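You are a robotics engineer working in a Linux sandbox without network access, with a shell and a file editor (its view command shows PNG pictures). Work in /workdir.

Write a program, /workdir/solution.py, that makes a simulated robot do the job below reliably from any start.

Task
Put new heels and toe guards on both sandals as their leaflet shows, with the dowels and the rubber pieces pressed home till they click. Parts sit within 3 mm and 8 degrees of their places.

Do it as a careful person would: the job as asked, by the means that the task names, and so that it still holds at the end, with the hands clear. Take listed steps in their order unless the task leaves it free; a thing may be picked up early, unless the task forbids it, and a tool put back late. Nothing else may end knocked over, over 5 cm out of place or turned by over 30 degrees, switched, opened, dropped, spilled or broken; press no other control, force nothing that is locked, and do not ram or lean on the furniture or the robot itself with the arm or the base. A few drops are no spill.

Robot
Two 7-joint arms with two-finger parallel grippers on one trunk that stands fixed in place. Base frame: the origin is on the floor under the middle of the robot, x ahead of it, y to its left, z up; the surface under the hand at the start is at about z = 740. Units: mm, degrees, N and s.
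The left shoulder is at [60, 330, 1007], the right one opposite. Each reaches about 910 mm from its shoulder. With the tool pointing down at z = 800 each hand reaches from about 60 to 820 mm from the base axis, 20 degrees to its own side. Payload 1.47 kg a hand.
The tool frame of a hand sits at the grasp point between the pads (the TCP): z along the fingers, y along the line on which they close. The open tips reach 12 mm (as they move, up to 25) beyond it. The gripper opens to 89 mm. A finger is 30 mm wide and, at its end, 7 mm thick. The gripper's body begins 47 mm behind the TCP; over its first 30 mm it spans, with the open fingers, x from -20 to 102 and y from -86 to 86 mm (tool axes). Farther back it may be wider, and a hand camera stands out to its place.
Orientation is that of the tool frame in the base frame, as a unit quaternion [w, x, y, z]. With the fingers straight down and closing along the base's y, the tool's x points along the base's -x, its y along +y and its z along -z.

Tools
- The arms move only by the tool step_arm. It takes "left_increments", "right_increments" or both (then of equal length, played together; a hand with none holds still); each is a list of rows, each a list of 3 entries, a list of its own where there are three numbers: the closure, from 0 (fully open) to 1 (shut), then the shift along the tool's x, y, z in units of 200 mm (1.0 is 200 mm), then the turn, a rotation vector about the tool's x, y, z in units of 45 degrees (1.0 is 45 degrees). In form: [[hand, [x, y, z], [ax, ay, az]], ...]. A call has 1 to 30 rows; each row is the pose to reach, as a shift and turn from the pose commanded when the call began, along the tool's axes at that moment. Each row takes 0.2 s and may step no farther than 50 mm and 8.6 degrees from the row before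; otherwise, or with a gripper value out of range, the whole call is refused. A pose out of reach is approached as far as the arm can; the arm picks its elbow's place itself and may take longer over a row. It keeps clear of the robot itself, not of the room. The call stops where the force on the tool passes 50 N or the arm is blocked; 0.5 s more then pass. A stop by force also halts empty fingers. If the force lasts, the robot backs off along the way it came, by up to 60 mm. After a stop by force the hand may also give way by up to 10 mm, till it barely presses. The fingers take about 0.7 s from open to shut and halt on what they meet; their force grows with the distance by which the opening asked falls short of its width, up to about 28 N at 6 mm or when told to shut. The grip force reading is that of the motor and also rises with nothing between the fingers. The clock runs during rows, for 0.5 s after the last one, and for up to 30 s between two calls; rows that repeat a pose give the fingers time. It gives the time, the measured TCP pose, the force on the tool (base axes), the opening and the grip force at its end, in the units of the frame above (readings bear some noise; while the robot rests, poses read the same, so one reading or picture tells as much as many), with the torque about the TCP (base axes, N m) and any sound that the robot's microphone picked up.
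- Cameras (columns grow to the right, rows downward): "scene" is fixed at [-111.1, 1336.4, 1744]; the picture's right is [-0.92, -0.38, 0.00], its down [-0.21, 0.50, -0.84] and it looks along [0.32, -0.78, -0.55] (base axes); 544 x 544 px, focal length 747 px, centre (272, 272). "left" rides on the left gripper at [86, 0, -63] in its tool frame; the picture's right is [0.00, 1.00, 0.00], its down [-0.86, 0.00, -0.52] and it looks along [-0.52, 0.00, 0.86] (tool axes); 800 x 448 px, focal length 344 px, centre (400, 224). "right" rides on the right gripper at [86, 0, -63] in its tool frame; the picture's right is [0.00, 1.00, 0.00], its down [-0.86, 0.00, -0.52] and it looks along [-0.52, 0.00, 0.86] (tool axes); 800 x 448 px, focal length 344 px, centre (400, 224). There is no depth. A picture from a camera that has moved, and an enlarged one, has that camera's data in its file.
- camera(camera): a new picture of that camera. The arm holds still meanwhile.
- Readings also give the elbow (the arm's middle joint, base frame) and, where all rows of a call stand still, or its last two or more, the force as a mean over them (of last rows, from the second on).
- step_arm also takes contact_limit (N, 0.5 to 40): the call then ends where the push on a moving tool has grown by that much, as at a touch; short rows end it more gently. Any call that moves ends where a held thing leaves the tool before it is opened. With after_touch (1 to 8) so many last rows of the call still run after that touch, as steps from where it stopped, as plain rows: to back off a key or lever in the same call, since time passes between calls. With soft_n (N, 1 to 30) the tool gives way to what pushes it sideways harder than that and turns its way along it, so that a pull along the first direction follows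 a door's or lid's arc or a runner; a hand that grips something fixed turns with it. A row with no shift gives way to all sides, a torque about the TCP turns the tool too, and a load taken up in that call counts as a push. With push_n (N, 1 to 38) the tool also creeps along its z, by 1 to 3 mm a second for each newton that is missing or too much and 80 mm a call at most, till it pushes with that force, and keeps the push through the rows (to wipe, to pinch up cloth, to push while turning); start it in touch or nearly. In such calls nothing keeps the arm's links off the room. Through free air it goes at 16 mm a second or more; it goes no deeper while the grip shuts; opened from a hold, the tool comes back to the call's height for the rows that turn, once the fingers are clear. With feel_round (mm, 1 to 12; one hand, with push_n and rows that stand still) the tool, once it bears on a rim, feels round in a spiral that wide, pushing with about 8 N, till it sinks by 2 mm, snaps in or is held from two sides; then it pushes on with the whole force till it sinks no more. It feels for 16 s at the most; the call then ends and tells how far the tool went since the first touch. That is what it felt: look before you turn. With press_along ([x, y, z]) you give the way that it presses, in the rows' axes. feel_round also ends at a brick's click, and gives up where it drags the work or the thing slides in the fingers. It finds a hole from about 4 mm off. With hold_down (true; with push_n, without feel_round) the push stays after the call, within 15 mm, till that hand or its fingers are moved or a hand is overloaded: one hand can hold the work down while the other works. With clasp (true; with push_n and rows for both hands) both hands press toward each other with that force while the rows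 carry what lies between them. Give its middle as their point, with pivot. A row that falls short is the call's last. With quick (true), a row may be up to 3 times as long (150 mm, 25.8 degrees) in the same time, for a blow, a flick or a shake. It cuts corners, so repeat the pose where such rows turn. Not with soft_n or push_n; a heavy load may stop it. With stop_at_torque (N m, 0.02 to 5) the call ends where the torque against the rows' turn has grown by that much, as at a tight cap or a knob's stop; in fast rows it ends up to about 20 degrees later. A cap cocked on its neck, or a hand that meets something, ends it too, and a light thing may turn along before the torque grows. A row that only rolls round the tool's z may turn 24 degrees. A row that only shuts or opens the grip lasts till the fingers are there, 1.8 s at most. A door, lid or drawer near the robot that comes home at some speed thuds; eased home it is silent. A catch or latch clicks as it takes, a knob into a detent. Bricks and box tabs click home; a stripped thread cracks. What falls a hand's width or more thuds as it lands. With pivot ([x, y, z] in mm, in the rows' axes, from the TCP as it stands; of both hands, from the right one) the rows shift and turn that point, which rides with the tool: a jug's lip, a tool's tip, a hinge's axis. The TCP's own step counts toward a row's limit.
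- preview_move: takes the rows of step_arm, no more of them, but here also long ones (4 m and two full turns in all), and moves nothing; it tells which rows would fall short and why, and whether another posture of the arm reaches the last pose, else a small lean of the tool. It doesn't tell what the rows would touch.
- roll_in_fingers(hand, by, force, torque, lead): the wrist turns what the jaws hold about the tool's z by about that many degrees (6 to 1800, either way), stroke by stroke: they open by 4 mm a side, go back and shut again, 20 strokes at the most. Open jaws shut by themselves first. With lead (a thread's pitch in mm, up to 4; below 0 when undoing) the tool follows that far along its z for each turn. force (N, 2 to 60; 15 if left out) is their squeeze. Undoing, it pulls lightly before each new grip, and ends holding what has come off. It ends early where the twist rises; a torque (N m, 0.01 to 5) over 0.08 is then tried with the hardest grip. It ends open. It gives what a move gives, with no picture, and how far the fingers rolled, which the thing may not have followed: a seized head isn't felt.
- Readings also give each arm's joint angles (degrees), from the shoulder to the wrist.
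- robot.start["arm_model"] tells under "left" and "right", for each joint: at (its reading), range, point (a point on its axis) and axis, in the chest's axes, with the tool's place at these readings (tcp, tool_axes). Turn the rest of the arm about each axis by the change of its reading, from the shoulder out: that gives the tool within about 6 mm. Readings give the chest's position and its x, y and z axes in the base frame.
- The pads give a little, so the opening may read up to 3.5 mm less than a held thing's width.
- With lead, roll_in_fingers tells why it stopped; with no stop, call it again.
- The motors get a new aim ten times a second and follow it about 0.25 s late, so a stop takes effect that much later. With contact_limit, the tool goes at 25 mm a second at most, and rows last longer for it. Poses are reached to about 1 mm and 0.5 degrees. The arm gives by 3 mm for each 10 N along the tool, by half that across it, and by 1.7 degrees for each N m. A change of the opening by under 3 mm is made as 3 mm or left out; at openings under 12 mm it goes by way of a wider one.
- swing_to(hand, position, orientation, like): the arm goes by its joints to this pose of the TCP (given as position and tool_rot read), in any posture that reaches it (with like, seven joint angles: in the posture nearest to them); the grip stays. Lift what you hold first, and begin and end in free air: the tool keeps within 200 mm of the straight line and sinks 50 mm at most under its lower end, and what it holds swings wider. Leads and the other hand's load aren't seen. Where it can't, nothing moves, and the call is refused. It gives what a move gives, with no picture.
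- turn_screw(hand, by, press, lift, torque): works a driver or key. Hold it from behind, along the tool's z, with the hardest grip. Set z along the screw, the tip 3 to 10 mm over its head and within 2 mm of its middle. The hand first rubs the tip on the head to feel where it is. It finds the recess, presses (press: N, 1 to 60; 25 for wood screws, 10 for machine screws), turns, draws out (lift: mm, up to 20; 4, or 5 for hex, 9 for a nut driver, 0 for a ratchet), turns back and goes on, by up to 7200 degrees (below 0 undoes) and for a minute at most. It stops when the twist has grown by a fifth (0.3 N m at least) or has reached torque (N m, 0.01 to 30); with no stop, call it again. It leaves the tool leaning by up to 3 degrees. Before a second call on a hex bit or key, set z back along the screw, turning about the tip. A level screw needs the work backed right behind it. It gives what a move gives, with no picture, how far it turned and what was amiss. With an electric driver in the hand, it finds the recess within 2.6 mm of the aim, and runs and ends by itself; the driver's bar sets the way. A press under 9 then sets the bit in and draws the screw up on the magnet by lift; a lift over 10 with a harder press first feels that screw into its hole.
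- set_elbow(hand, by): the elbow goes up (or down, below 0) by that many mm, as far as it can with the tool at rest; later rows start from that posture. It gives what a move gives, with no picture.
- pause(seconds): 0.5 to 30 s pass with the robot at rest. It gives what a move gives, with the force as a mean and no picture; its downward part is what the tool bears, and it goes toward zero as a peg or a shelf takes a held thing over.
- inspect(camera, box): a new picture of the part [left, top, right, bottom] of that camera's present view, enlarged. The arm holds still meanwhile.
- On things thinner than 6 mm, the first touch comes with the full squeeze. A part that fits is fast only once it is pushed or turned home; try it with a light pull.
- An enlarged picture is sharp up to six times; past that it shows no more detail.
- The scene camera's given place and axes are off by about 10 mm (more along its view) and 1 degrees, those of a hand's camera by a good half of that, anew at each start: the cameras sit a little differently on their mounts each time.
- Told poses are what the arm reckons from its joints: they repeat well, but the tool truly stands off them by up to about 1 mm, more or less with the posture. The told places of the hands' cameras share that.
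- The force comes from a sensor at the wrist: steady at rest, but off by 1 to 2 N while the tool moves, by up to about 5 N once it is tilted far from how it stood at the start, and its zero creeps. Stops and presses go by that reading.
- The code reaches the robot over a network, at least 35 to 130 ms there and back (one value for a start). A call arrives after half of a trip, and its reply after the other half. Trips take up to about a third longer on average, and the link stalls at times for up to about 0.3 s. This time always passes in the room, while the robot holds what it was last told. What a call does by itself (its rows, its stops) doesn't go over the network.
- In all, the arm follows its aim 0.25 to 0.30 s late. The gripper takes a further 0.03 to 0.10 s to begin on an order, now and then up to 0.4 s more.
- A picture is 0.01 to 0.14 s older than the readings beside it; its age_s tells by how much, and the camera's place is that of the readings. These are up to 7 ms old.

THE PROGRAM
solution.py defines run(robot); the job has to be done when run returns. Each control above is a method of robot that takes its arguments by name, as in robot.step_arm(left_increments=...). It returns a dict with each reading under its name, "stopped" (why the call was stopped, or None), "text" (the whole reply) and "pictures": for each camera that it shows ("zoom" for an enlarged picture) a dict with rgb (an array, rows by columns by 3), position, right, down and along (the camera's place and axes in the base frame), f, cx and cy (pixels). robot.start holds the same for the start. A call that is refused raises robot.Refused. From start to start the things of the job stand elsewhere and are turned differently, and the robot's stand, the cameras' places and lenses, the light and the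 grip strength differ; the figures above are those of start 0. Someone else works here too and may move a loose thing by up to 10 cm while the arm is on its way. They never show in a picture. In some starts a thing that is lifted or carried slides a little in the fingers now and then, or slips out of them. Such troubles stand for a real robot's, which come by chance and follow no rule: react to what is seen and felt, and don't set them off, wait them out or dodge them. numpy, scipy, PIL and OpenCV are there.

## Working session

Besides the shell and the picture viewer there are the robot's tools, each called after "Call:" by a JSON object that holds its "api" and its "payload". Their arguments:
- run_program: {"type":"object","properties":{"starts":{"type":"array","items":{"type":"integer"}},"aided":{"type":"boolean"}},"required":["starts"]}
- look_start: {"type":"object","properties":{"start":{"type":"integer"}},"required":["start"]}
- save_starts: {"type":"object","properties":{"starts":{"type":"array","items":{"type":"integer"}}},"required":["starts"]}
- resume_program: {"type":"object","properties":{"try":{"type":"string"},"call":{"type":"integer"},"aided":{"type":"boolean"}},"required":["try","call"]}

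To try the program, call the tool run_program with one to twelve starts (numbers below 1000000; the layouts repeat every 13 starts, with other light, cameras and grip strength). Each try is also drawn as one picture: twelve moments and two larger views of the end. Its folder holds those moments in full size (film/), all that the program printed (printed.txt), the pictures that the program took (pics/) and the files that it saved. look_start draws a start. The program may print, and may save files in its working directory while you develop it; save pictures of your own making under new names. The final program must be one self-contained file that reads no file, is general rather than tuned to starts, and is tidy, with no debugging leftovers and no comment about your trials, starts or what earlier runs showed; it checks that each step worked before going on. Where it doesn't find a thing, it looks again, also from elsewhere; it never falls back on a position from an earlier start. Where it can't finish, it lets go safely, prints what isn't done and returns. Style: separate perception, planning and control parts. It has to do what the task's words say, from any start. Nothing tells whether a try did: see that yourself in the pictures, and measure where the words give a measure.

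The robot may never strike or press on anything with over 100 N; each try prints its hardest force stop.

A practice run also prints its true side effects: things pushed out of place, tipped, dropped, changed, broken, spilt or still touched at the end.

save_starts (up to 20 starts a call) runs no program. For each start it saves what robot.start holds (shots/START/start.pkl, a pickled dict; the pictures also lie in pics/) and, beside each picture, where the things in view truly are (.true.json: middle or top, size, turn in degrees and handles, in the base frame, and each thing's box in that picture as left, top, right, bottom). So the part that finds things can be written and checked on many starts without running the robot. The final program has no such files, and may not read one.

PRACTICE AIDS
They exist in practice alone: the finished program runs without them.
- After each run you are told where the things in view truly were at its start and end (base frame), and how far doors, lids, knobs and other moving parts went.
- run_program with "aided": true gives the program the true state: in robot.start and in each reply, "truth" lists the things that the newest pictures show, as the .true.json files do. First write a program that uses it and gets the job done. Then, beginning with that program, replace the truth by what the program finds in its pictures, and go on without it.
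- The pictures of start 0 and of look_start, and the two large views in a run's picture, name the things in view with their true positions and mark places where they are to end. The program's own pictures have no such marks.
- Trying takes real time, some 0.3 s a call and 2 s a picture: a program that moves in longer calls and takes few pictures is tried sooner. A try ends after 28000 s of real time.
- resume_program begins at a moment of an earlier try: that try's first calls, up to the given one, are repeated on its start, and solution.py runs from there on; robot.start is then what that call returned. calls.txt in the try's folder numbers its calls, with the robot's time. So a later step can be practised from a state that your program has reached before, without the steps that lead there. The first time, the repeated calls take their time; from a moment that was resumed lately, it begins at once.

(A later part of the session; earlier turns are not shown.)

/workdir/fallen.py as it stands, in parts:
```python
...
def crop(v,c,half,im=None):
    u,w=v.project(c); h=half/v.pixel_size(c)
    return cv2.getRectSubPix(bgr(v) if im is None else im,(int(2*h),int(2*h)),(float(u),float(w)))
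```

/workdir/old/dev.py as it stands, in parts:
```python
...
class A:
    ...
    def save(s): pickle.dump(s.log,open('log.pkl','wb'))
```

Call:
{"api": "run_program", "payload": {"starts": [700,701,702,703,704,705,706,707,708,709,710,711], "aided": false}}

```text
start 700: the program ran to its end; ended at 715 s after 415 calls; force stops 0; side effects: none; picture: runs/045_start700/film.png
truly, at the start (base frame, mm): heel lift middle [263.0, 295.0, 744.0], turned 97.0 degrees; heel block middle [412.0, 199.0, 755.0], turned 41.0 degrees; heel lift middle [300.0, 200.0, 744.0], turned -21.0 degrees; heel block middle [537.0, 200.0, 755.0], turned 87.0 degrees; dowel middle [290.0, 70.0, 773.0], turned -89.0 degrees; dowel middle [291.0, 25.0, 773.0], turned -89.0 degrees; heel tip middle [487.0, -157.0, 745.0], turned 85.0 degrees; toe guard middle [248.0, -133.0, 745.0], turned -146.0 degrees; dowel middle [292.0, -20.0, 773.0], turned -89.0 degrees; dowel middle [293.0, -65.0, 773.0], turned -89.0 degrees; heel tip middle [564.0, -160.0, 745.0], turned 158.0 degrees; toe guard middle [326.0, -130.0, 745.0], turned -92.0 degrees; phone middle [410.0, 400.0, 779.0], turned -90.0 degrees; foam cover middle [480.0, 365.0, 766.0], turned -90.0 degrees; upper pole middle [550.0, 355.0, 781.0], turned -90.0 degrees; microphone middle [480.0, 445.0, 786.0], turned -90.0 degrees
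truly, at the end (base frame, mm): heel lift middle [379.0, -21.0, 819.0], turned -90.0 degrees; heel block middle [379.0, -21.0, 838.0], turned -90.0 degrees; heel lift middle [379.0, 100.0, 819.0], turned -90.0 degrees; heel block middle [379.0, 100.0, 838.0], turned -90.0 degrees; dowel middle [380.0, -9.0, 831.0], turned -90.0 degrees; dowel middle [380.0, 89.0, 831.0], turned -91.0 degrees; heel tip middle [379.0, -20.0, 859.0], turned -90.0 degrees; toe guard middle [559.0, -20.0, 858.0], turned -89.0 degrees; dowel middle [380.0, 111.0, 831.0], turned -91.0 degrees; dowel middle [380.0, -31.0, 831.0], turned -90.0 degrees; heel tip middle [379.0, 100.0, 859.0], turned -90.0 degrees; toe guard middle [560.0, 100.0, 858.0], turned -90.0 degrees; phone middle [410.0, 400.0, 779.0], turned -90.0 degrees; foam cover middle [480.0, 365.0, 766.0], turned -90.0 degrees; upper pole middle [550.0, 355.0, 781.0], turned -90.0 degrees; microphone middle [480.0, 445.0, 786.0], turned -90.0 degrees
All parts are on.

start 701: the program ran to its end; ended at 598 s after 361 calls; force stops 0; side effects: none; picture: runs/045_start701/film.png
truly, at the start (base frame, mm): heel lift middle [273.0, 220.0, 744.0], turned -39.0 degrees; heel block middle [387.0, 143.0, 755.0], turned 109.0 degrees; heel lift middle [288.0, 129.0, 744.0], turned -68.0 degrees; heel block middle [528.0, 193.0, 755.0], turned 77.0 degrees; dowel middle [289.0, 53.0, 773.0], turned -92.0 degrees; dowel middle [287.0, 8.0, 773.0], turned -92.0 degrees; heel tip middle [479.0, -185.0, 745.0], turned -101.0 degrees; toe guard middle [374.0, -218.0, 745.0], turned -69.0 degrees; dowel middle [286.0, -37.0, 773.0], turned -92.0 degrees; dowel middle [284.0, -82.0, 773.0], turned -92.0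 degrees; heel tip middle [569.0, -225.0, 745.0], turned -147.0 degrees; toe guard middle [287.0, -192.0, 745.0], turned 76.0 degrees; phone middle [410.0, 350.0, 779.0], turned -90.0 degrees; foam cover middle [480.0, 315.0, 766.0], turned -90.0 degrees; microphone middle [480.0, 395.0, 786.0], turned -90.0 degrees; dowel block middle [287.0, -14.0, 751.0], turned -92.0 degrees
truly, at the end (base frame, mm): heel lift middle [378.0, -71.0, 819.0], turned -90.0 degrees; heel block middle [378.0, -70.0, 838.0], turned -90.0 degrees; heel lift middle [378.0, 50.0, 819.0], turned -90.0 degrees; heel block middle [378.0, 49.0, 838.0], turned -90.0 degrees; dowel middle [380.0, -81.0, 831.0], turned -90.0 degrees; dowel middle [380.0, -59.0, 831.0], turned -90.0 degrees; heel tip middle [379.0, 50.0, 859.0], turned -90.0 degrees; toe guard middle [560.0, 50.0, 858.0], turned -90.0 degrees; dowel middle [380.0, 39.0, 831.0], turned -90.0 degrees; dowel middle [380.0, 61.0, 831.0], turned -90.0 degrees; heel tip middle [379.0, -70.0, 859.0], turned -90.0 degrees; toe guard middle [559.0, -70.0, 858.0], turned -90.0 degrees; phone middle [410.0, 350.0, 779.0], turned -90.0 degrees; foam cover middle [480.0, 315.0, 766.0], turned -90.0 degrees; microphone middle [480.0, 395.0, 786.0], turned -90.0 degrees; dowel block middle [287.0, -14.0, 751.0], turned -92.0 degrees
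All parts are on.

start 702: the program ran to its end; ended at 697 s after 422 calls; force stops 0; side effects: none; picture: runs/045_start702/film.png
truly, at the start (base frame, mm): heel lift middle [288.0, 224.0, 744.0], turned -175.0 degrees; heel block middle [456.0, 162.0, 755.0], turned 76.0 degrees; heel lift middle [375.0, 205.0, 744.0], turned -89.0 degrees; heel block middle [554.0, 141.0, 755.0], turned -158.0 degrees; dowel middle [287.0, 84.0, 773.0], turned -107.0 degrees; dowel middle [274.0, 41.0, 773.0], turned -107.0 degrees; heel tip middle [467.0, -194.0, 745.0], turned 81.0 degrees; toe guard middle [254.0, -150.0, 745.0], turned -116.0 degrees; dowel middle [261.0, -3.0, 773.0], turned -107.0 degrees; dowel middle [248.0, -46.0, 773.0], turned -107.0 degrees; heel tip middle [565.0, -199.0, 745.0], turned 15.0 degrees; toe guard middle [377.0, -165.0, 745.0], turned -108.0 degrees; phone middle [410.0, 350.0, 779.0], turned -90.0 degrees; foam cover middle [480.0, 315.0, 766.0], turned -90.0 degrees; microphone middle [480.0, 395.0, 786.0], turned -90.0 degrees; upper pole middle [550.0, 305.0, 781.0], turned -90.0 degrees
truly, at the end (base frame, mm): heel lift middle [378.0, -70.0, 819.0], turned -91.0 degrees; heel block middle [379.0, 49.0, 838.0], turned -90.0 degrees; heel lift middle [379.0, 49.0, 819.0], turned -90.0 degrees; heel block middle [379.0, -70.0, 838.0], turned -91.0 degrees; dowel middle [380.0, -81.0, 831.0], turned -90.0 degrees; dowel middle [380.0, -59.0, 831.0], turned -90.0 degrees; heel tip middle [379.0, 50.0, 859.0], turned -90.0 degrees; toe guard middle [559.0, -70.0, 858.0], turned -90.0 degrees; dowel middle [380.0, 39.0, 831.0], turned -90.0 degrees; dowel middle [380.0, 61.0, 831.0], turned -67.0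 degrees; heel tip middle [379.0, -70.0, 859.0], turned -90.0 degrees; toe guard middle [560.0, 50.0, 858.0], turned -90.0 degrees; phone middle [410.0, 350.0, 779.0], turned -90.0 degrees; foam cover middle [480.0, 315.0, 766.0], turned -90.0 degrees; microphone middle [480.0, 395.0, 786.0], turned -90.0 degrees; upper pole middle [550.0, 305.0, 781.0], turned -90.0 degrees
heel lift on the left sandal: the fingers shut to 45.6 mm, not to 56.2
All parts are on.

start 703: the program ran to its end; ended at 816 s after 461 calls; force stops 0; side effects: none; picture: runs/045_start703/film.png
truly, at the start (base frame, mm): heel lift middle [409.0, 156.0, 744.0], turned -111.0 degrees; heel block middle [502.0, 147.0, 755.0], turned -82.0 degrees; heel lift middle [414.0, 245.0, 744.0], turned 16.0 degrees; heel block middle [649.0, 149.0, 755.0], turned 63.0 degrees; dowel middle [379.0, 59.0, 773.0], turned -104.0 degrees; dowel middle [368.0, 15.0, 773.0], turned -104.0 degrees; heel tip middle [541.0, -199.0, 745.0], turned -105.0 degrees; toe guard middle [427.0, -142.0, 745.0], turned -93.0 degrees; dowel middle [357.0, -28.0, 773.0], turned -104.0 degrees; dowel middle [346.0, -72.0, 773.0], turned -104.0 degrees; heel tip middle [662.0, -207.0, 745.0], turned 156.0 degrees; toe guard middle [462.0, -232.0, 745.0], turned 85.0 degrees; dowel block middle [362.0, -7.0, 751.0], turned -104.0 degrees; phone middle [510.0, 350.0, 779.0], turned -90.0 degrees; foam cover middle [580.0, 315.0, 766.0], turned -90.0 degrees; battery pack middle [400.0, 350.0, 751.0], turned -90.0 degrees
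truly, at the end (base frame, mm): heel lift middle [478.0, 49.0, 819.0], turned -90.0 degrees; heel block middle [479.0, 49.0, 838.0], turned -91.0 degrees; heel lift middle [479.0, -70.0, 819.0], turned -90.0 degrees; heel block middle [478.0, -70.0, 838.0], turned -91.0 degrees; dowel middle [480.0, -81.0, 831.0], turned -90.0 degrees; dowel middle [480.0, -59.0, 831.0], turned -90.0 degrees; heel tip middle [479.0, -70.0, 859.0], turned -90.0 degrees; toe guard middle [659.0, -70.0, 858.0], turned -90.0 degrees; dowel middle [480.0, 39.0, 831.0], turned -90.0 degrees; dowel middle [480.0, 61.0, 831.0], turned -90.0 degrees; heel tip middle [479.0, 50.0, 859.0], turned -90.0 degrees; toe guard middle [660.0, 50.0, 858.0], turned -89.0 degrees; dowel block middle [362.0, -7.0, 751.0], turned -104.0 degrees; phone middle [510.0, 350.0, 779.0], turned -90.0 degrees; foam cover middle [580.0, 315.0, 766.0], turned -90.0 degrees; battery pack middle [400.0, 350.0, 751.0], turned -90.0 degrees
heel lift on the right sandal: it left the fingers
heel lift on the right sandal: something is in the fingers' way to the heel lift
All parts are on.

start 704: the program ran to its end; ended at 622 s after 385 calls; force stops 0; side effects: none; picture: runs/045_start704/film.png
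truly, at the start (base frame, mm): heel lift middle [379.0, 217.0, 744.0], turned 148.0 degrees; heel block middle [592.0, 195.0, 755.0], turned 135.0 degrees; heel lift middle [433.0, 131.0, 744.0], turned -78.0 degrees; heel block middle [682.0, 188.0, 755.0], turned -150.0 degrees; dowel middle [339.0, 90.0, 773.0], turned -88.0 degrees; dowel middle [340.0, 45.0, 773.0], turned -88.0 degrees; heel tip middle [694.0, -233.0, 745.0], turned -1.0 degrees; toe guard middle [525.0, -217.0, 745.0], turned 176.0 degrees; dowel middle [342.0, 0.0, 773.0], turned -88.0 degrees; dowel middle [343.0, -45.0, 773.0], turned -88.0 degrees; heel tip middle [449.0, -179.0, 745.0], turned 147.0 degrees; toe guard middle [598.0, -209.0, 745.0], turned -123.0 degrees; dowel block middle [341.0, 22.0, 751.0], turned -88.0 degrees; phone middle [510.0, 350.0, 779.0], turned -90.0 degrees; battery pack middle [400.0, 350.0, 751.0], turned -90.0 degrees; foam cover middle [580.0, 315.0, 766.0], turned -90.0 degrees
truly, at the end (base frame, mm): heel lift middle [478.0, -70.0, 819.0], turned -90.0 degrees; heel block middle [479.0, 50.0, 838.0], turned -90.0 degrees; heel lift middle [478.0, 50.0, 819.0], turned -90.0 degrees; heel block middle [479.0, -70.0, 838.0], turned -90.0 degrees; dowel middle [480.0, -81.0, 831.0], turned -90.0 degrees; dowel middle [480.0, -59.0, 831.0], turned -90.0 degrees; heel tip middle [479.0, -70.0, 859.0], turned -90.0 degrees; toe guard middle [660.0, 50.0, 858.0], turned -90.0 degrees; dowel middle [480.0, 39.0, 831.0], turned -89.0 degrees; dowel middle [480.0, 61.0, 831.0], turned -89.0 degrees; heel tip middle [479.0, 50.0, 859.0], turned -90.0 degrees; toe guard middle [659.0, -70.0, 858.0], turned -90.0 degrees; dowel block middle [341.0, 22.0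, 751.0], turned -88.0 degrees; phone middle [510.0, 350.0, 779.0], turned -90.0 degrees; battery pack middle [400.0, 350.0, 751.0], turned -90.0 degrees; foam cover middle [580.0, 315.0, 766.0], turned -90.0 degrees
All parts are on.

start 705: the program ran to its end; ended at 673 s after 393 calls; force stops 0; side effects: none; picture: runs/045_start705/film.png
truly, at the start (base frame, mm): heel lift middle [255.0, 199.0, 744.0], turned -8.0 degrees; heel block middle [482.0, 148.0, 755.0], turned 5.0 degrees; heel lift middle [379.0, 177.0, 744.0], turned -39.0 degrees; heel block middle [563.0, 202.0, 755.0], turned -173.0 degrees; dowel middle [318.0, 78.0, 773.0], turned -91.0 degrees; dowel middle [317.0, 33.0, 773.0], turned -91.0 degrees; heel tip middle [405.0, -239.0, 745.0], turned -154.0 degrees; toe guard middle [236.0, -128.0, 745.0], turned -98.0 degrees; dowel middle [316.0, -12.0, 773.0], turned -91.0 degrees; dowel middle [315.0, -57.0, 773.0], turned -91.0 degrees; heel tip middle [587.0, -197.0, 745.0], turned 40.0 degrees; toe guard middle [497.0, -188.0, 745.0], turned -83.0 degrees; foam cover middle [480.0, 315.0, 766.0], turned -90.0 degrees; phone middle [410.0, 350.0, 779.0], turned -90.0 degrees; upper pole middle [550.0, 305.0, 781.0], turned -90.0 degrees; dowel block middle [316.0, 10.0, 751.0], turned -91.0 degrees
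truly, at the end (base frame, mm): heel lift middle [378.0, -71.0, 819.0], turned -90.0 degrees; heel block middle [379.0, -71.0, 838.0], turned -90.0 degrees; heel lift middle [378.0, 50.0, 819.0], turned -90.0 degrees; heel block middle [379.0, 49.0, 838.0], turned -90.0 degrees; dowel middle [380.0, -81.0, 831.0], turned -120.0 degrees; dowel middle [380.0, -59.0, 831.0], turned -165.0 degrees; heel tip middle [379.0, 50.0, 859.0], turned -90.0 degrees; toe guard middle [559.0, -70.0, 858.0], turned -90.0 degrees; dowel middle [380.0, 39.0, 831.0], turned -90.0 degrees; dowel middle [380.0, 61.0, 831.0], turned -135.0 degrees; heel tip middle [379.0, -70.0, 859.0], turned -90.0 degrees; toe guard middle [560.0, 50.0, 858.0], turned -90.0 degrees; foam cover middle [480.0, 315.0, 766.0], turned -90.0 degrees; phone middle [410.0, 350.0, 779.0], turned -90.0 degrees; upper pole middle [550.0, 305.0, 781.0], turned -90.0 degrees; microphone middle [480.0, 395.0, 786.0], turned -90.0 degrees
heel lift on the left sandal: it left the fingers
All parts are on.

start 706: the program ran to its end; ended at 662 s after 410 calls; force stops 0; side effects: none; picture: runs/045_start706/film.png
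truly, at the start (base frame, mm): heel lift middle [293.0, 190.0, 744.0], turned -168.0 degrees; heel block middle [314.0, 276.0, 755.0], turned -95.0 degrees; heel lift middle [391.0, 253.0, 744.0], turned -90.0 degrees; heel block middle [493.0, 219.0, 755.0], turned -14.0 degrees; dowel middle [294.0, 97.0, 773.0], turned -86.0 degrees; dowel middle [298.0, 52.0, 773.0], turned -86.0 degrees; heel tip middle [381.0, -164.0, 745.0], turned 6.0 degrees; toe guard middle [276.0, -119.0, 745.0], turned -1.0 degrees; dowel middle [301.0, 7.0, 773.0], turned -86.0 degrees; dowel middle [305.0, -38.0, 773.0], turned -86.0 degrees; heel tip middle [469.0, -132.0, 745.0], turned 152.0 degrees; toe guard middle [378.0, -94.0, 745.0], turned 44.0 degrees; dowel block middle [299.0, 29.0, 751.0], turned -86.0 degrees; phone middle [410.0, 400.0, 779.0], turned -90.0 degrees; foam cover middle [480.0, 365.0, 766.0], turned -90.0 degrees; upper pole middle [550.0, 355.0, 781.0], turned -90.0 degrees
truly, at the end (base frame, mm): heel lift middle [379.0, 99.0, 819.0], turned -89.0 degrees; heel block middle [379.0, 99.0, 838.0], turned -89.0 degrees; heel lift middle [378.0, -21.0, 819.0], turned -90.0 degrees; heel block middle [379.0, -20.0, 838.0], turned -89.0 degrees; dowel middle [380.0, -31.0, 831.0], turned -90.0 degrees; dowel middle [380.0, -9.0, 831.0], turned -90.0 degrees; heel tip middle [379.0, 100.0, 859.0], turned -90.0 degrees; toe guard middle [559.0, 100.0, 858.0], turned -90.0 degrees; dowel middle [380.0, 89.0, 831.0], turned -90.0 degrees; dowel middle [380.0, 111.0, 831.0], turned -90.0 degrees; heel tip middle [379.0, -20.0, 859.0], turned -90.0 degrees; toe guard middle [559.0, -20.0, 858.0], turned -90.0 degrees; dowel block middle [300.0, 29.0,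 751.0], turned -86.0 degrees; phone middle [410.0, 400.0, 779.0], turned -90.0 degrees; foam cover middle [480.0, 365.0, 766.0], turned -90.0 degrees; upper pole middle [550.0, 355.0, 781.0], turned -90.0 degrees
All parts are on.

start 707: the program ran to its end; ended at 653 s after 402 calls; force stops 0; side effects: none; picture: runs/045_start707/film.png
truly, at the start (base frame, mm): heel lift middle [274.0, 200.0, 744.0], turned 146.0 degrees; heel block middle [434.0, 188.0, 755.0], turned -91.0 degrees; heel lift middle [359.0, 160.0, 744.0], turned -89.0 degrees; heel block middle [573.0, 168.0, 755.0], turned -13.0 degrees; dowel middle [240.0, 63.0, 773.0], turned -94.0 degrees; dowel middle [237.0, 18.0, 773.0], turned -94.0 degrees; heel tip middle [403.0, -169.0, 745.0], turned -63.0 degrees; toe guard middle [251.0, -148.0, 745.0], turned 101.0 degrees; dowel middle [234.0, -27.0, 773.0], turned -94.0 degrees; dowel middle [231.0, -72.0, 773.0], turned -94.0 degrees; heel tip middle [566.0, -180.0, 745.0], turned -26.0 degrees; toe guard middle [323.0, -146.0, 745.0], turned -2.0 degrees; foam cover middle [480.0, 315.0, 766.0], turned -90.0 degrees; phone middle [410.0, 350.0, 779.0], turned -90.0 degrees; upper pole middle [550.0, 305.0, 781.0], turned -90.0 degrees; microphone middle [480.0, 395.0, 786.0], turned -90.0 degrees
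truly, at the end (base frame, mm): heel lift middle [378.0, 50.0, 819.0], turned -90.0 degrees; heel block middle [379.0, 49.0, 838.0], turned -90.0 degrees; heel lift middle [379.0, -70.0, 819.0], turned -90.0 degrees; heel block middle [379.0, -71.0, 838.0], turned -90.0 degrees; dowel middle [380.0, -81.0, 831.0], turned -90.0 degrees; dowel middle [380.0, -59.0, 831.0], turned -89.0 degrees; heel tip middle [379.0, 50.0, 859.0], turned -90.0 degrees; toe guard middle [560.0, 50.0, 858.0], turned -90.0 degrees; dowel middle [380.0, 39.0, 831.0], turned -90.0 degrees; dowel middle [380.0, 61.0, 831.0], turned -90.0 degrees; heel tip middle [379.0, -70.0, 859.0], turned -90.0 degrees; toe guard middle [559.0, -70.0, 858.0], turned -90.0 degrees; foam cover middle [480.0, 315.0, 766.0], turned -90.0 degrees; phone middle [410.0, 350.0, 779.0], turned -90.0 degrees; upper pole middle [550.0, 305.0, 781.0], turned -90.0 degrees; microphone middle [480.0, 395.0, 786.0], turned -90.0 degrees
heel block on the left sandal: it left the fingers
All parts are on.

start 708: the program ran to its end; ended at 737 s after 421 calls; force stops 0; side effects: none; picture: runs/045_start708/film.png
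truly, at the start (base frame, mm): heel lift middle [311.0, 53.0, 744.0], turned 71.0 degrees; heel block middle [421.0, 50.0, 755.0], turned -122.0 degrees; heel lift middle [302.0, 151.0, 744.0], turned -147.0 degrees; heel block middle [509.0, 54.0, 755.0], turned -85.0 degrees; dowel middle [281.0, -21.0, 773.0], turned -78.0 degrees; dowel middle [291.0, -65.0, 773.0], turned -78.0 degrees; heel tip middle [431.0, -300.0, 745.0], turned -149.0 degrees; toe guard middle [290.0, -293.0, 745.0], turned -155.0 degrees; dowel middle [300.0, -109.0, 773.0], turned -78.0 degrees; dowel middle [310.0, -153.0, 773.0], turned -78.0 degrees; heel tip middle [529.0, -291.0, 745.0], turned -140.0 degrees; toe guard middle [358.0, -264.0, 745.0], turned -91.0 degrees; dowel block middle [296.0, -87.0, 751.0], turned -78.0 degrees; phone middle [410.0, 250.0, 779.0], turned -90.0 degrees; foam cover middle [480.0, 215.0, 766.0], turned -90.0 degrees; microphone middle [480.0, 295.0, 786.0], turned -90.0 degrees
truly, at the end (base frame, mm): heel lift middle [379.0, -50.0, 819.0], turned -90.0 degrees; heel block middle [379.0, -51.0, 838.0], turned -90.0 degrees; heel lift middle [379.0, -169.0, 819.0], turned -90.0 degrees; heel block middle [378.0, -170.0, 838.0], turned -90.0 degrees; dowel middle [380.0, -181.0, 831.0], turned -90.0 degrees; dowel middle [380.0, -159.0, 831.0], turned -90.0 degrees; heel tip middle [379.0, -170.0, 859.0], turned -90.0 degrees; toe guard middle [559.0, -170.0, 858.0], turned -90.0 degrees; heel tip middle [379.0, -50.0, 859.0], turned -90.0 degrees; toe guard middle [559.0, -50.0, 858.0], turned -90.0 degrees; dowel block middle [296.0, -87.0, 751.0], turned -78.0 degrees; phone middle [410.0, 250.0, 779.0], turned -90.0 degrees; foam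 cover middle [480.0, 215.0, 766.0], turned -90.0 degrees; microphone middle [480.0, 295.0, 786.0], turned -90.0 degrees; upper pole middle [550.0, 205.0, 781.0], turned -90.0 degrees; battery pack middle [300.0, 250.0, 751.0], turned -90.0 degrees
heel lift on the left sandal: it left the fingers
All parts are on.

start 709: the program ran to its end; ended at 673 s after 392 calls; force stops 0; side effects: none; picture: runs/045_start709/film.png
truly, at the start (base frame, mm): heel lift middle [288.0, 195.0, 744.0], turned -5.0 degrees; heel block middle [599.0, 174.0, 755.0], turned 64.0 degrees; heel lift middle [413.0, 206.0, 744.0], turned -115.0 degrees; heel block middle [623.0, 266.0, 755.0], turned -161.0 degrees; dowel middle [338.0, 109.0, 773.0], turned -92.0 degrees; dowel middle [337.0, 64.0, 773.0], turned -92.0 degrees; heel tip middle [444.0, -113.0, 745.0], turned 6.0 degrees; toe guard middle [362.0, -167.0, 745.0], turned -1.0 degrees; dowel middle [335.0, 19.0, 773.0], turned -92.0 degrees; dowel middle [334.0, -26.0, 773.0], turned -92.0 degrees; heel tip middle [562.0, -160.0, 745.0], turned 62.0 degrees; toe guard middle [290.0, -88.0, 745.0], turned -87.0 degrees; dowel block middle [336.0, 42.0, 751.0], turned -92.0 degrees; phone middle [460.0, 400.0, 779.0], turned -90.0 degrees; battery pack middle [350.0, 400.0, 751.0], turned -90.0 degrees; foam cover middle [530.0, 365.0, 766.0], turned -90.0 degrees
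truly, at the end (base frame, mm): heel lift middle [428.0, -20.0, 819.0], turned -90.0 degrees; heel block middle [428.0, 100.0, 838.0], turned -90.0 degrees; heel lift middle [429.0, 99.0, 819.0], turned -90.0 degrees; heel block middle [428.0, -20.0, 838.0], turned -90.0 degrees; dowel middle [430.0, -31.0, 831.0], turned -90.0 degrees; dowel middle [430.0, -9.0, 831.0], turned -90.0 degrees; heel tip middle [429.0, -20.0, 859.0], turned -90.0 degrees; toe guard middle [609.0, 100.0, 858.0], turned -90.0 degrees; dowel middle [430.0, 89.0, 831.0], turned -90.0 degrees; dowel middle [430.0, 111.0, 831.0], turned -90.0 degrees; heel tip middle [429.0, 100.0, 859.0], turned -90.0 degrees; toe guard middle [609.0, -20.0, 858.0], turned -90.0 degrees; dowel block middle [336.0, 42.0, 751.0], turned -92.0 degrees; phone middle [460.0, 400.0, 779.0], turned -90.0 degrees; battery pack middle [350.0, 400.0, 751.0], turned -90.0 degrees; foam cover middle [530.0, 365.0, 766.0], turned -90.0 degrees
heel lift on the right sandal: it left the fingers
All parts are on.

start 710: the program ran to its end; ended at 666 s after 392 calls; force stops 0; side effects: none; picture: runs/045_start710/film.png
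truly, at the start (base frame, mm): heel lift middle [297.0, 138.0, 744.0], turned 92.0 degrees; heel block middle [447.0, 193.0, 755.0], turned 112.0 degrees; heel lift middle [327.0, 247.0, 744.0], turned -177.0 degrees; heel block middle [546.0, 137.0, 755.0], turned 129.0 degrees; dowel middle [288.0, 52.0, 773.0], turned -97.0 degrees; dowel middle [283.0, 7.0, 773.0], turned -97.0 degrees; heel tip middle [627.0, -229.0, 745.0], turned 98.0 degrees; toe guard middle [448.0, -182.0, 745.0], turned 40.0 degrees; dowel middle [277.0, -38.0, 773.0], turned -97.0 degrees; dowel middle [271.0, -82.0, 773.0], turned -97.0 degrees; heel tip middle [532.0, -148.0, 745.0], turned -117.0 degrees; toe guard middle [551.0, -219.0, 745.0], turned -169.0 degrees; dowel block middle [280.0, -15.0, 751.0], turned -97.0 degrees; phone middle [410.0, 350.0, 779.0], turned -90.0 degrees; foam cover middle [480.0, 315.0, 766.0], turned -90.0 degrees; sandal leaflet middle [718.0, 31.0, 873.0], turned -89.0 degrees
truly, at the end (base frame, mm): heel lift middle [379.0, 50.0, 819.0], turned -90.0 degrees; heel block middle [379.0, 49.0, 838.0], turned -91.0 degrees; heel lift middle [378.0, -70.0, 819.0], turned -90.0 degrees; heel block middle [378.0, -70.0, 838.0], turned -91.0 degrees; dowel middle [380.0, -81.0, 831.0], turned -90.0 degrees; dowel middle [380.0, -59.0, 831.0], turned -90.0 degrees; heel tip middle [379.0, 50.0, 859.0], turned -90.0 degrees; toe guard middle [559.0, -70.0, 858.0], turned -90.0 degrees; dowel middle [380.0, 39.0, 831.0], turned -90.0 degrees; dowel middle [380.0, 61.0, 831.0], turned -90.0 degrees; heel tip middle [379.0, -70.0, 859.0], turned -90.0 degrees; toe guard middle [560.0, 50.0, 858.0], turned -90.0 degrees; dowel block middle [280.0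, -15.0, 751.0], turned -97.0 degrees; phone middle [410.0, 350.0, 779.0], turned -90.0 degrees; foam cover middle [480.0, 315.0, 766.0], turned -90.0 degrees; sandal leaflet middle [718.0, 31.0, 873.0], turned -89.0 degrees
All parts are on.

start 711: the program ran to its end; ended at 591 s after 363 calls; force stops 0; side effects: none; picture: runs/045_start711/film.png
truly, at the start (base frame, mm): heel lift middle [301.0, 238.0, 744.0], turned 65.0 degrees; heel block middle [263.0, 154.0, 755.0], turned -77.0 degrees; heel lift middle [349.0, 148.0, 744.0], turned -135.0 degrees; heel block middle [453.0, 181.0, 755.0], turned -29.0 degrees; dowel middle [274.0, 65.0, 773.0], turned -89.0 degrees; dowel middle [275.0, 20.0, 773.0], turned -89.0 degrees; heel tip middle [457.0, -218.0, 745.0], turned -25.0 degrees; toe guard middle [242.0, -155.0, 745.0], turned 36.0 degrees; dowel middle [276.0, -25.0, 773.0], turned -89.0 degrees; dowel middle [277.0, -70.0, 773.0], turned -89.0 degrees; heel tip middle [543.0, -191.0, 745.0], turned 16.0 degrees; toe guard middle [327.0, -185.0, 745.0], turned -174.0 degrees; phone middle [410.0, 350.0, 779.0], turned -90.0 degrees; foam cover middle [480.0, 315.0, 766.0], turned -90.0 degrees; microphone middle [480.0, 395.0, 786.0], turned -90.0 degrees; upper pole middle [550.0, 305.0, 781.0], turned -90.0 degrees
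truly, at the end (base frame, mm): heel lift middle [378.0, 50.0, 819.0], turned -90.0 degrees; heel block middle [379.0, -70.0, 838.0], turned -90.0 degrees; heel lift middle [378.0, -70.0, 819.0], turned -90.0 degrees; heel block middle [379.0, 50.0, 838.0], turned -90.0 degrees; dowel middle [380.0, -81.0, 831.0], turned -90.0 degrees; dowel middle [380.0, -59.0, 831.0], turned -90.0 degrees; heel tip middle [379.0, 50.0, 859.0], turned -90.0 degrees; toe guard middle [559.0, -70.0, 858.0], turned -90.0 degrees; dowel middle [380.0, 39.0, 831.0], turned -90.0 degrees; dowel middle [380.0, 61.0, 831.0], turned -90.0 degrees; heel tip middle [379.0, -70.0, 859.0], turned -90.0 degrees; toe guard middle [560.0, 50.0, 858.0], turned -90.0 degrees; phone middle [410.0, 350.0, 779.0], turned -90.0 degrees; foam cover middle [480.0, 315.0, 766.0], turned -90.0 degrees; microphone middle [480.0, 395.0, 786.0], turned -90.0 degrees; upper pole middle [550.0, 305.0, 781.0], turned -90.0 degrees
All parts are on.
```

```bash
cd /workdir && ls runs/045_start708 runs/045_start708/film && head -c 1500 runs/045_start708/calls.txt; echo; for s in 700 701 702 703 704 705 706 707 708 709 710 711; do echo -n "$s clicks in calls.txt: "; grep -ci click runs/045_start$s/calls.txt; done; cat runs/045_start708/printed.txt
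```

```text
runs/045_start708:
calls.txt
film
film.png
pics
printed.txt
solution.py

runs/045_start708/film:
00_0s.png
01_31s.png
02_74s.png
03_104s.png
04_130s.png
05_165s.png
06_230s.png
07_286s.png
08_362s.png
09_455s.png
10_633s.png
11_737s.png
1 4.7 s step_arm
2 7.1 s step_arm
3 7.2 s camera
4 10.8 s step_arm
5 11.0 s camera
6 16.2 s step_arm
7 16.3 s camera
8 21.7 s step_arm
9 21.8 s camera
10 25.4 s step_arm
11 25.5 s camera
12 30.8 s step_arm
13 30.9 s camera
14 35.1 s step_arm
15 35.3 s camera
16 40.1 s step_arm
17 44.8 s step_arm
18 44.9 s camera
19 48.5 s step_arm
20 48.6 s camera
21 53.8 s step_arm
22 53.9 s camera
23 59.2 s step_arm
24 59.4 s camera
25 62.9 s step_arm
26 63.0 s camera
27 68.3 s step_arm
28 68.5 s camera
29 72.8 s step_arm
30 74.1 s set_elbow
31 74.3 s camera
32 84.5 s step_arm
33 90.2 s step_arm
34 91.1 s set_elbow
35 92.1 s set_elbow
36 93.1 s set_elbow
37 93.2 s camera
38 97.8 s step_arm
39 98.9 s set_elbow
40 99.9 s set_elbow
41 100.8 s set_elbow
42 101.0 s camera
43 103.9 s step_arm
44 105.8 s step_arm
45 107.0 s step_arm
46 107.9 s step_arm
47 109.2 s step_arm
48 110.0 s step_arm
49 111.3 s step_arm
50 113.0 s step_arm
51 116.0 s swing_to
52 118.7 s step_arm
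53 118.8 s camera
54 119.8 s step_arm
55 123.7 s step_arm
56 125.1 s step_arm
57 126.4 s step_arm
58 130.4 s step_arm
59 130.6 s camera
60 133.0 s step_arm
61 135.0 s step_arm
62 135.9 s step_arm
63 136.7 s step_arm
64 137.7 s step_arm
65 138.5 s step_arm
66 139.4 s step_arm
67 140.3 s step_arm
68 141.1 s step_arm
69 142.0 s step_arm
70 142.9 s step_arm
71 143.8 s step_arm
72 145.0 s step_arm
73 146.1 s step_arm
74 147.8 s step_arm
75 147.9 s camera
76 151.1 s step_arm
77 151.3 s camera
78 152.3 s step_arm
79 156.2 s step_arm
80 15
700 clicks in calls.txt: 0
701 clicks in calls.txt: 0
702 clicks in calls.txt: 0
703 clicks in calls.txt: 0
704 clicks in calls.txt: 0
705 clicks in calls.txt: 0
706 clicks in calls.txt: 0
707 clicks in calls.txt: 0
708 clicks in calls.txt: 0
709 clicks in calls.txt: 0
710 clicks in calls.txt: 0
711 clicks in calls.txt: 0
heel lift on the left sandal: it left the fingers
All parts are on.
```

View /workdir/runs/045_start708/film.png

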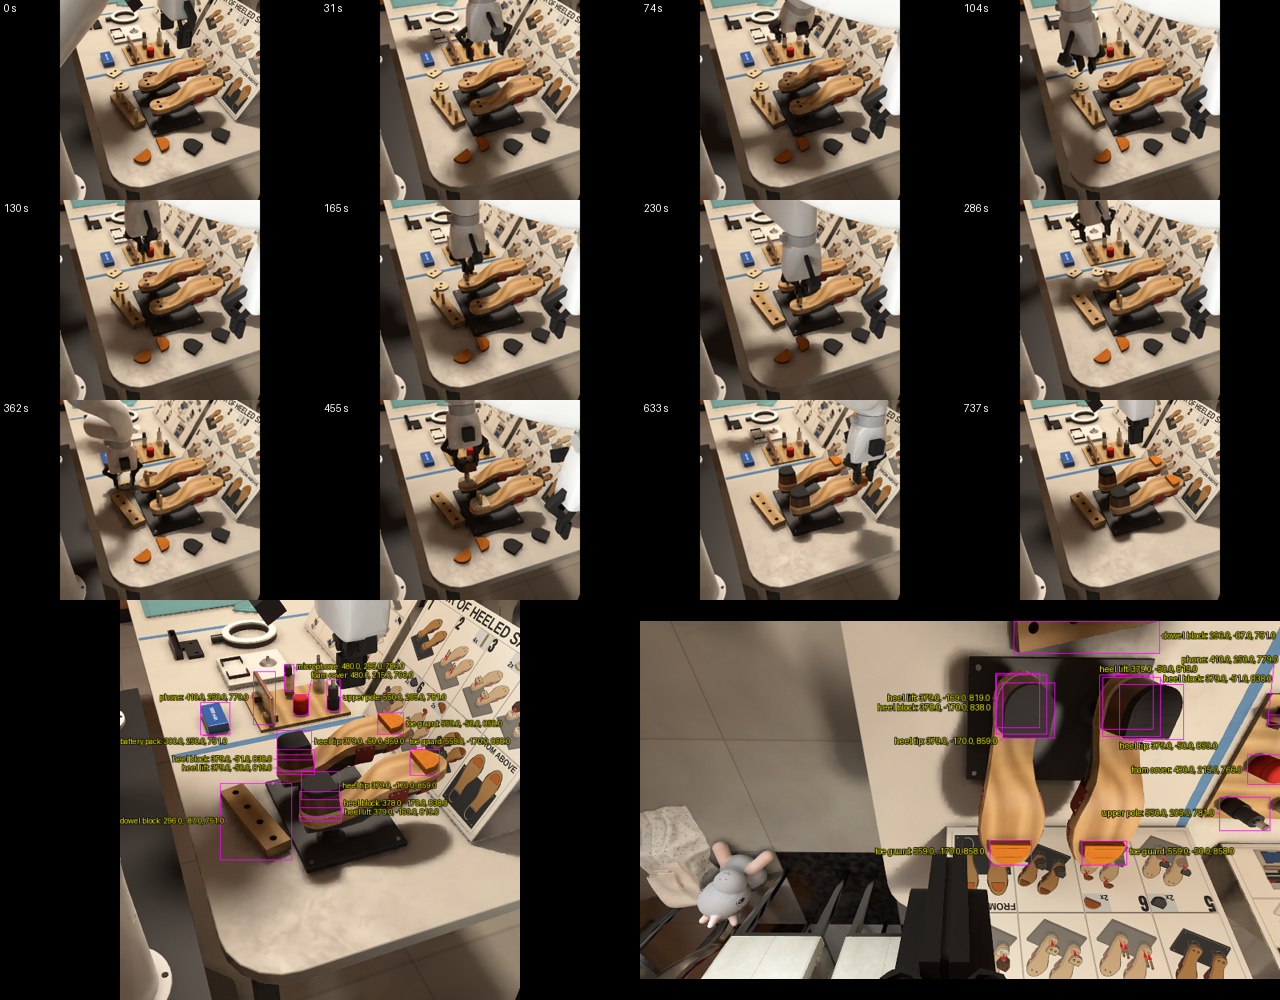

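```bash
cd /workdir && python3 -c "
from PIL import Image
im=Image.open('runs/045_start708/film/07_286s.png'); print(im.size)
w,h=im.size
im.crop((int(w*0.2),int(h*0.28),int(w*0.7),int(h*0.68))).resize((1000,800),Image.LANCZOS).save('/tmp/chk708.png')
"; grep -n "click" solution.py | head -30; grep -nE "truth|open\(|pickle|imwrite|savez|start [0-9]|TODO|debug|trace" solution.py | head; python3 lint.py 2>&1 | tail -5
```

```text
(640, 400)
340:Kind = namedtuple("Kind", "name number shape height tint grip site entry clicks")
1804:        """Pushes down the vertical through the pose, till a click, the limit of force or that depth under it."""
1805:        while not self.clicked and self.push < limit and self.height_over(line) > -depth:
1808:        if self.clicked and self.push < limit:
1834:    def clicked(self):
1835:        return any("snap" in sound or "click" in sound for sound in self.sounds)
2285:        return arm.clicked or -1.5 < height < inside + 4.5
2290:        if not kind.clicks:
2295:        home = arm.clicked if kind.clicks else abs(arm.height_over(tool)) < 1.6
2304:        """Puts the part in the fingers in its place and lets go. Tells whether it clicked."""
2318:                    return arm.clicked
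2335:        opening = 0.0 if kind.clicks else 20.0
2342:        arm.press(tool, 30.0 if kind.clicks else 20.0, 3.5, step=3.0)
2346:        if not (arm.clicked or abs(height) < 2.2):
2380:        clicked = self.set_on(plan.arm, placed_at(inverse(site) @ plan.target, (0, 0, 0)), y)
2383:        if off and (clicked if kind.clicks else off[1] < 2.5 and off[0] < ASKEW):
2435:            if not kind.clicks or covered or (kind, y) in self.left_over:
once: []
```

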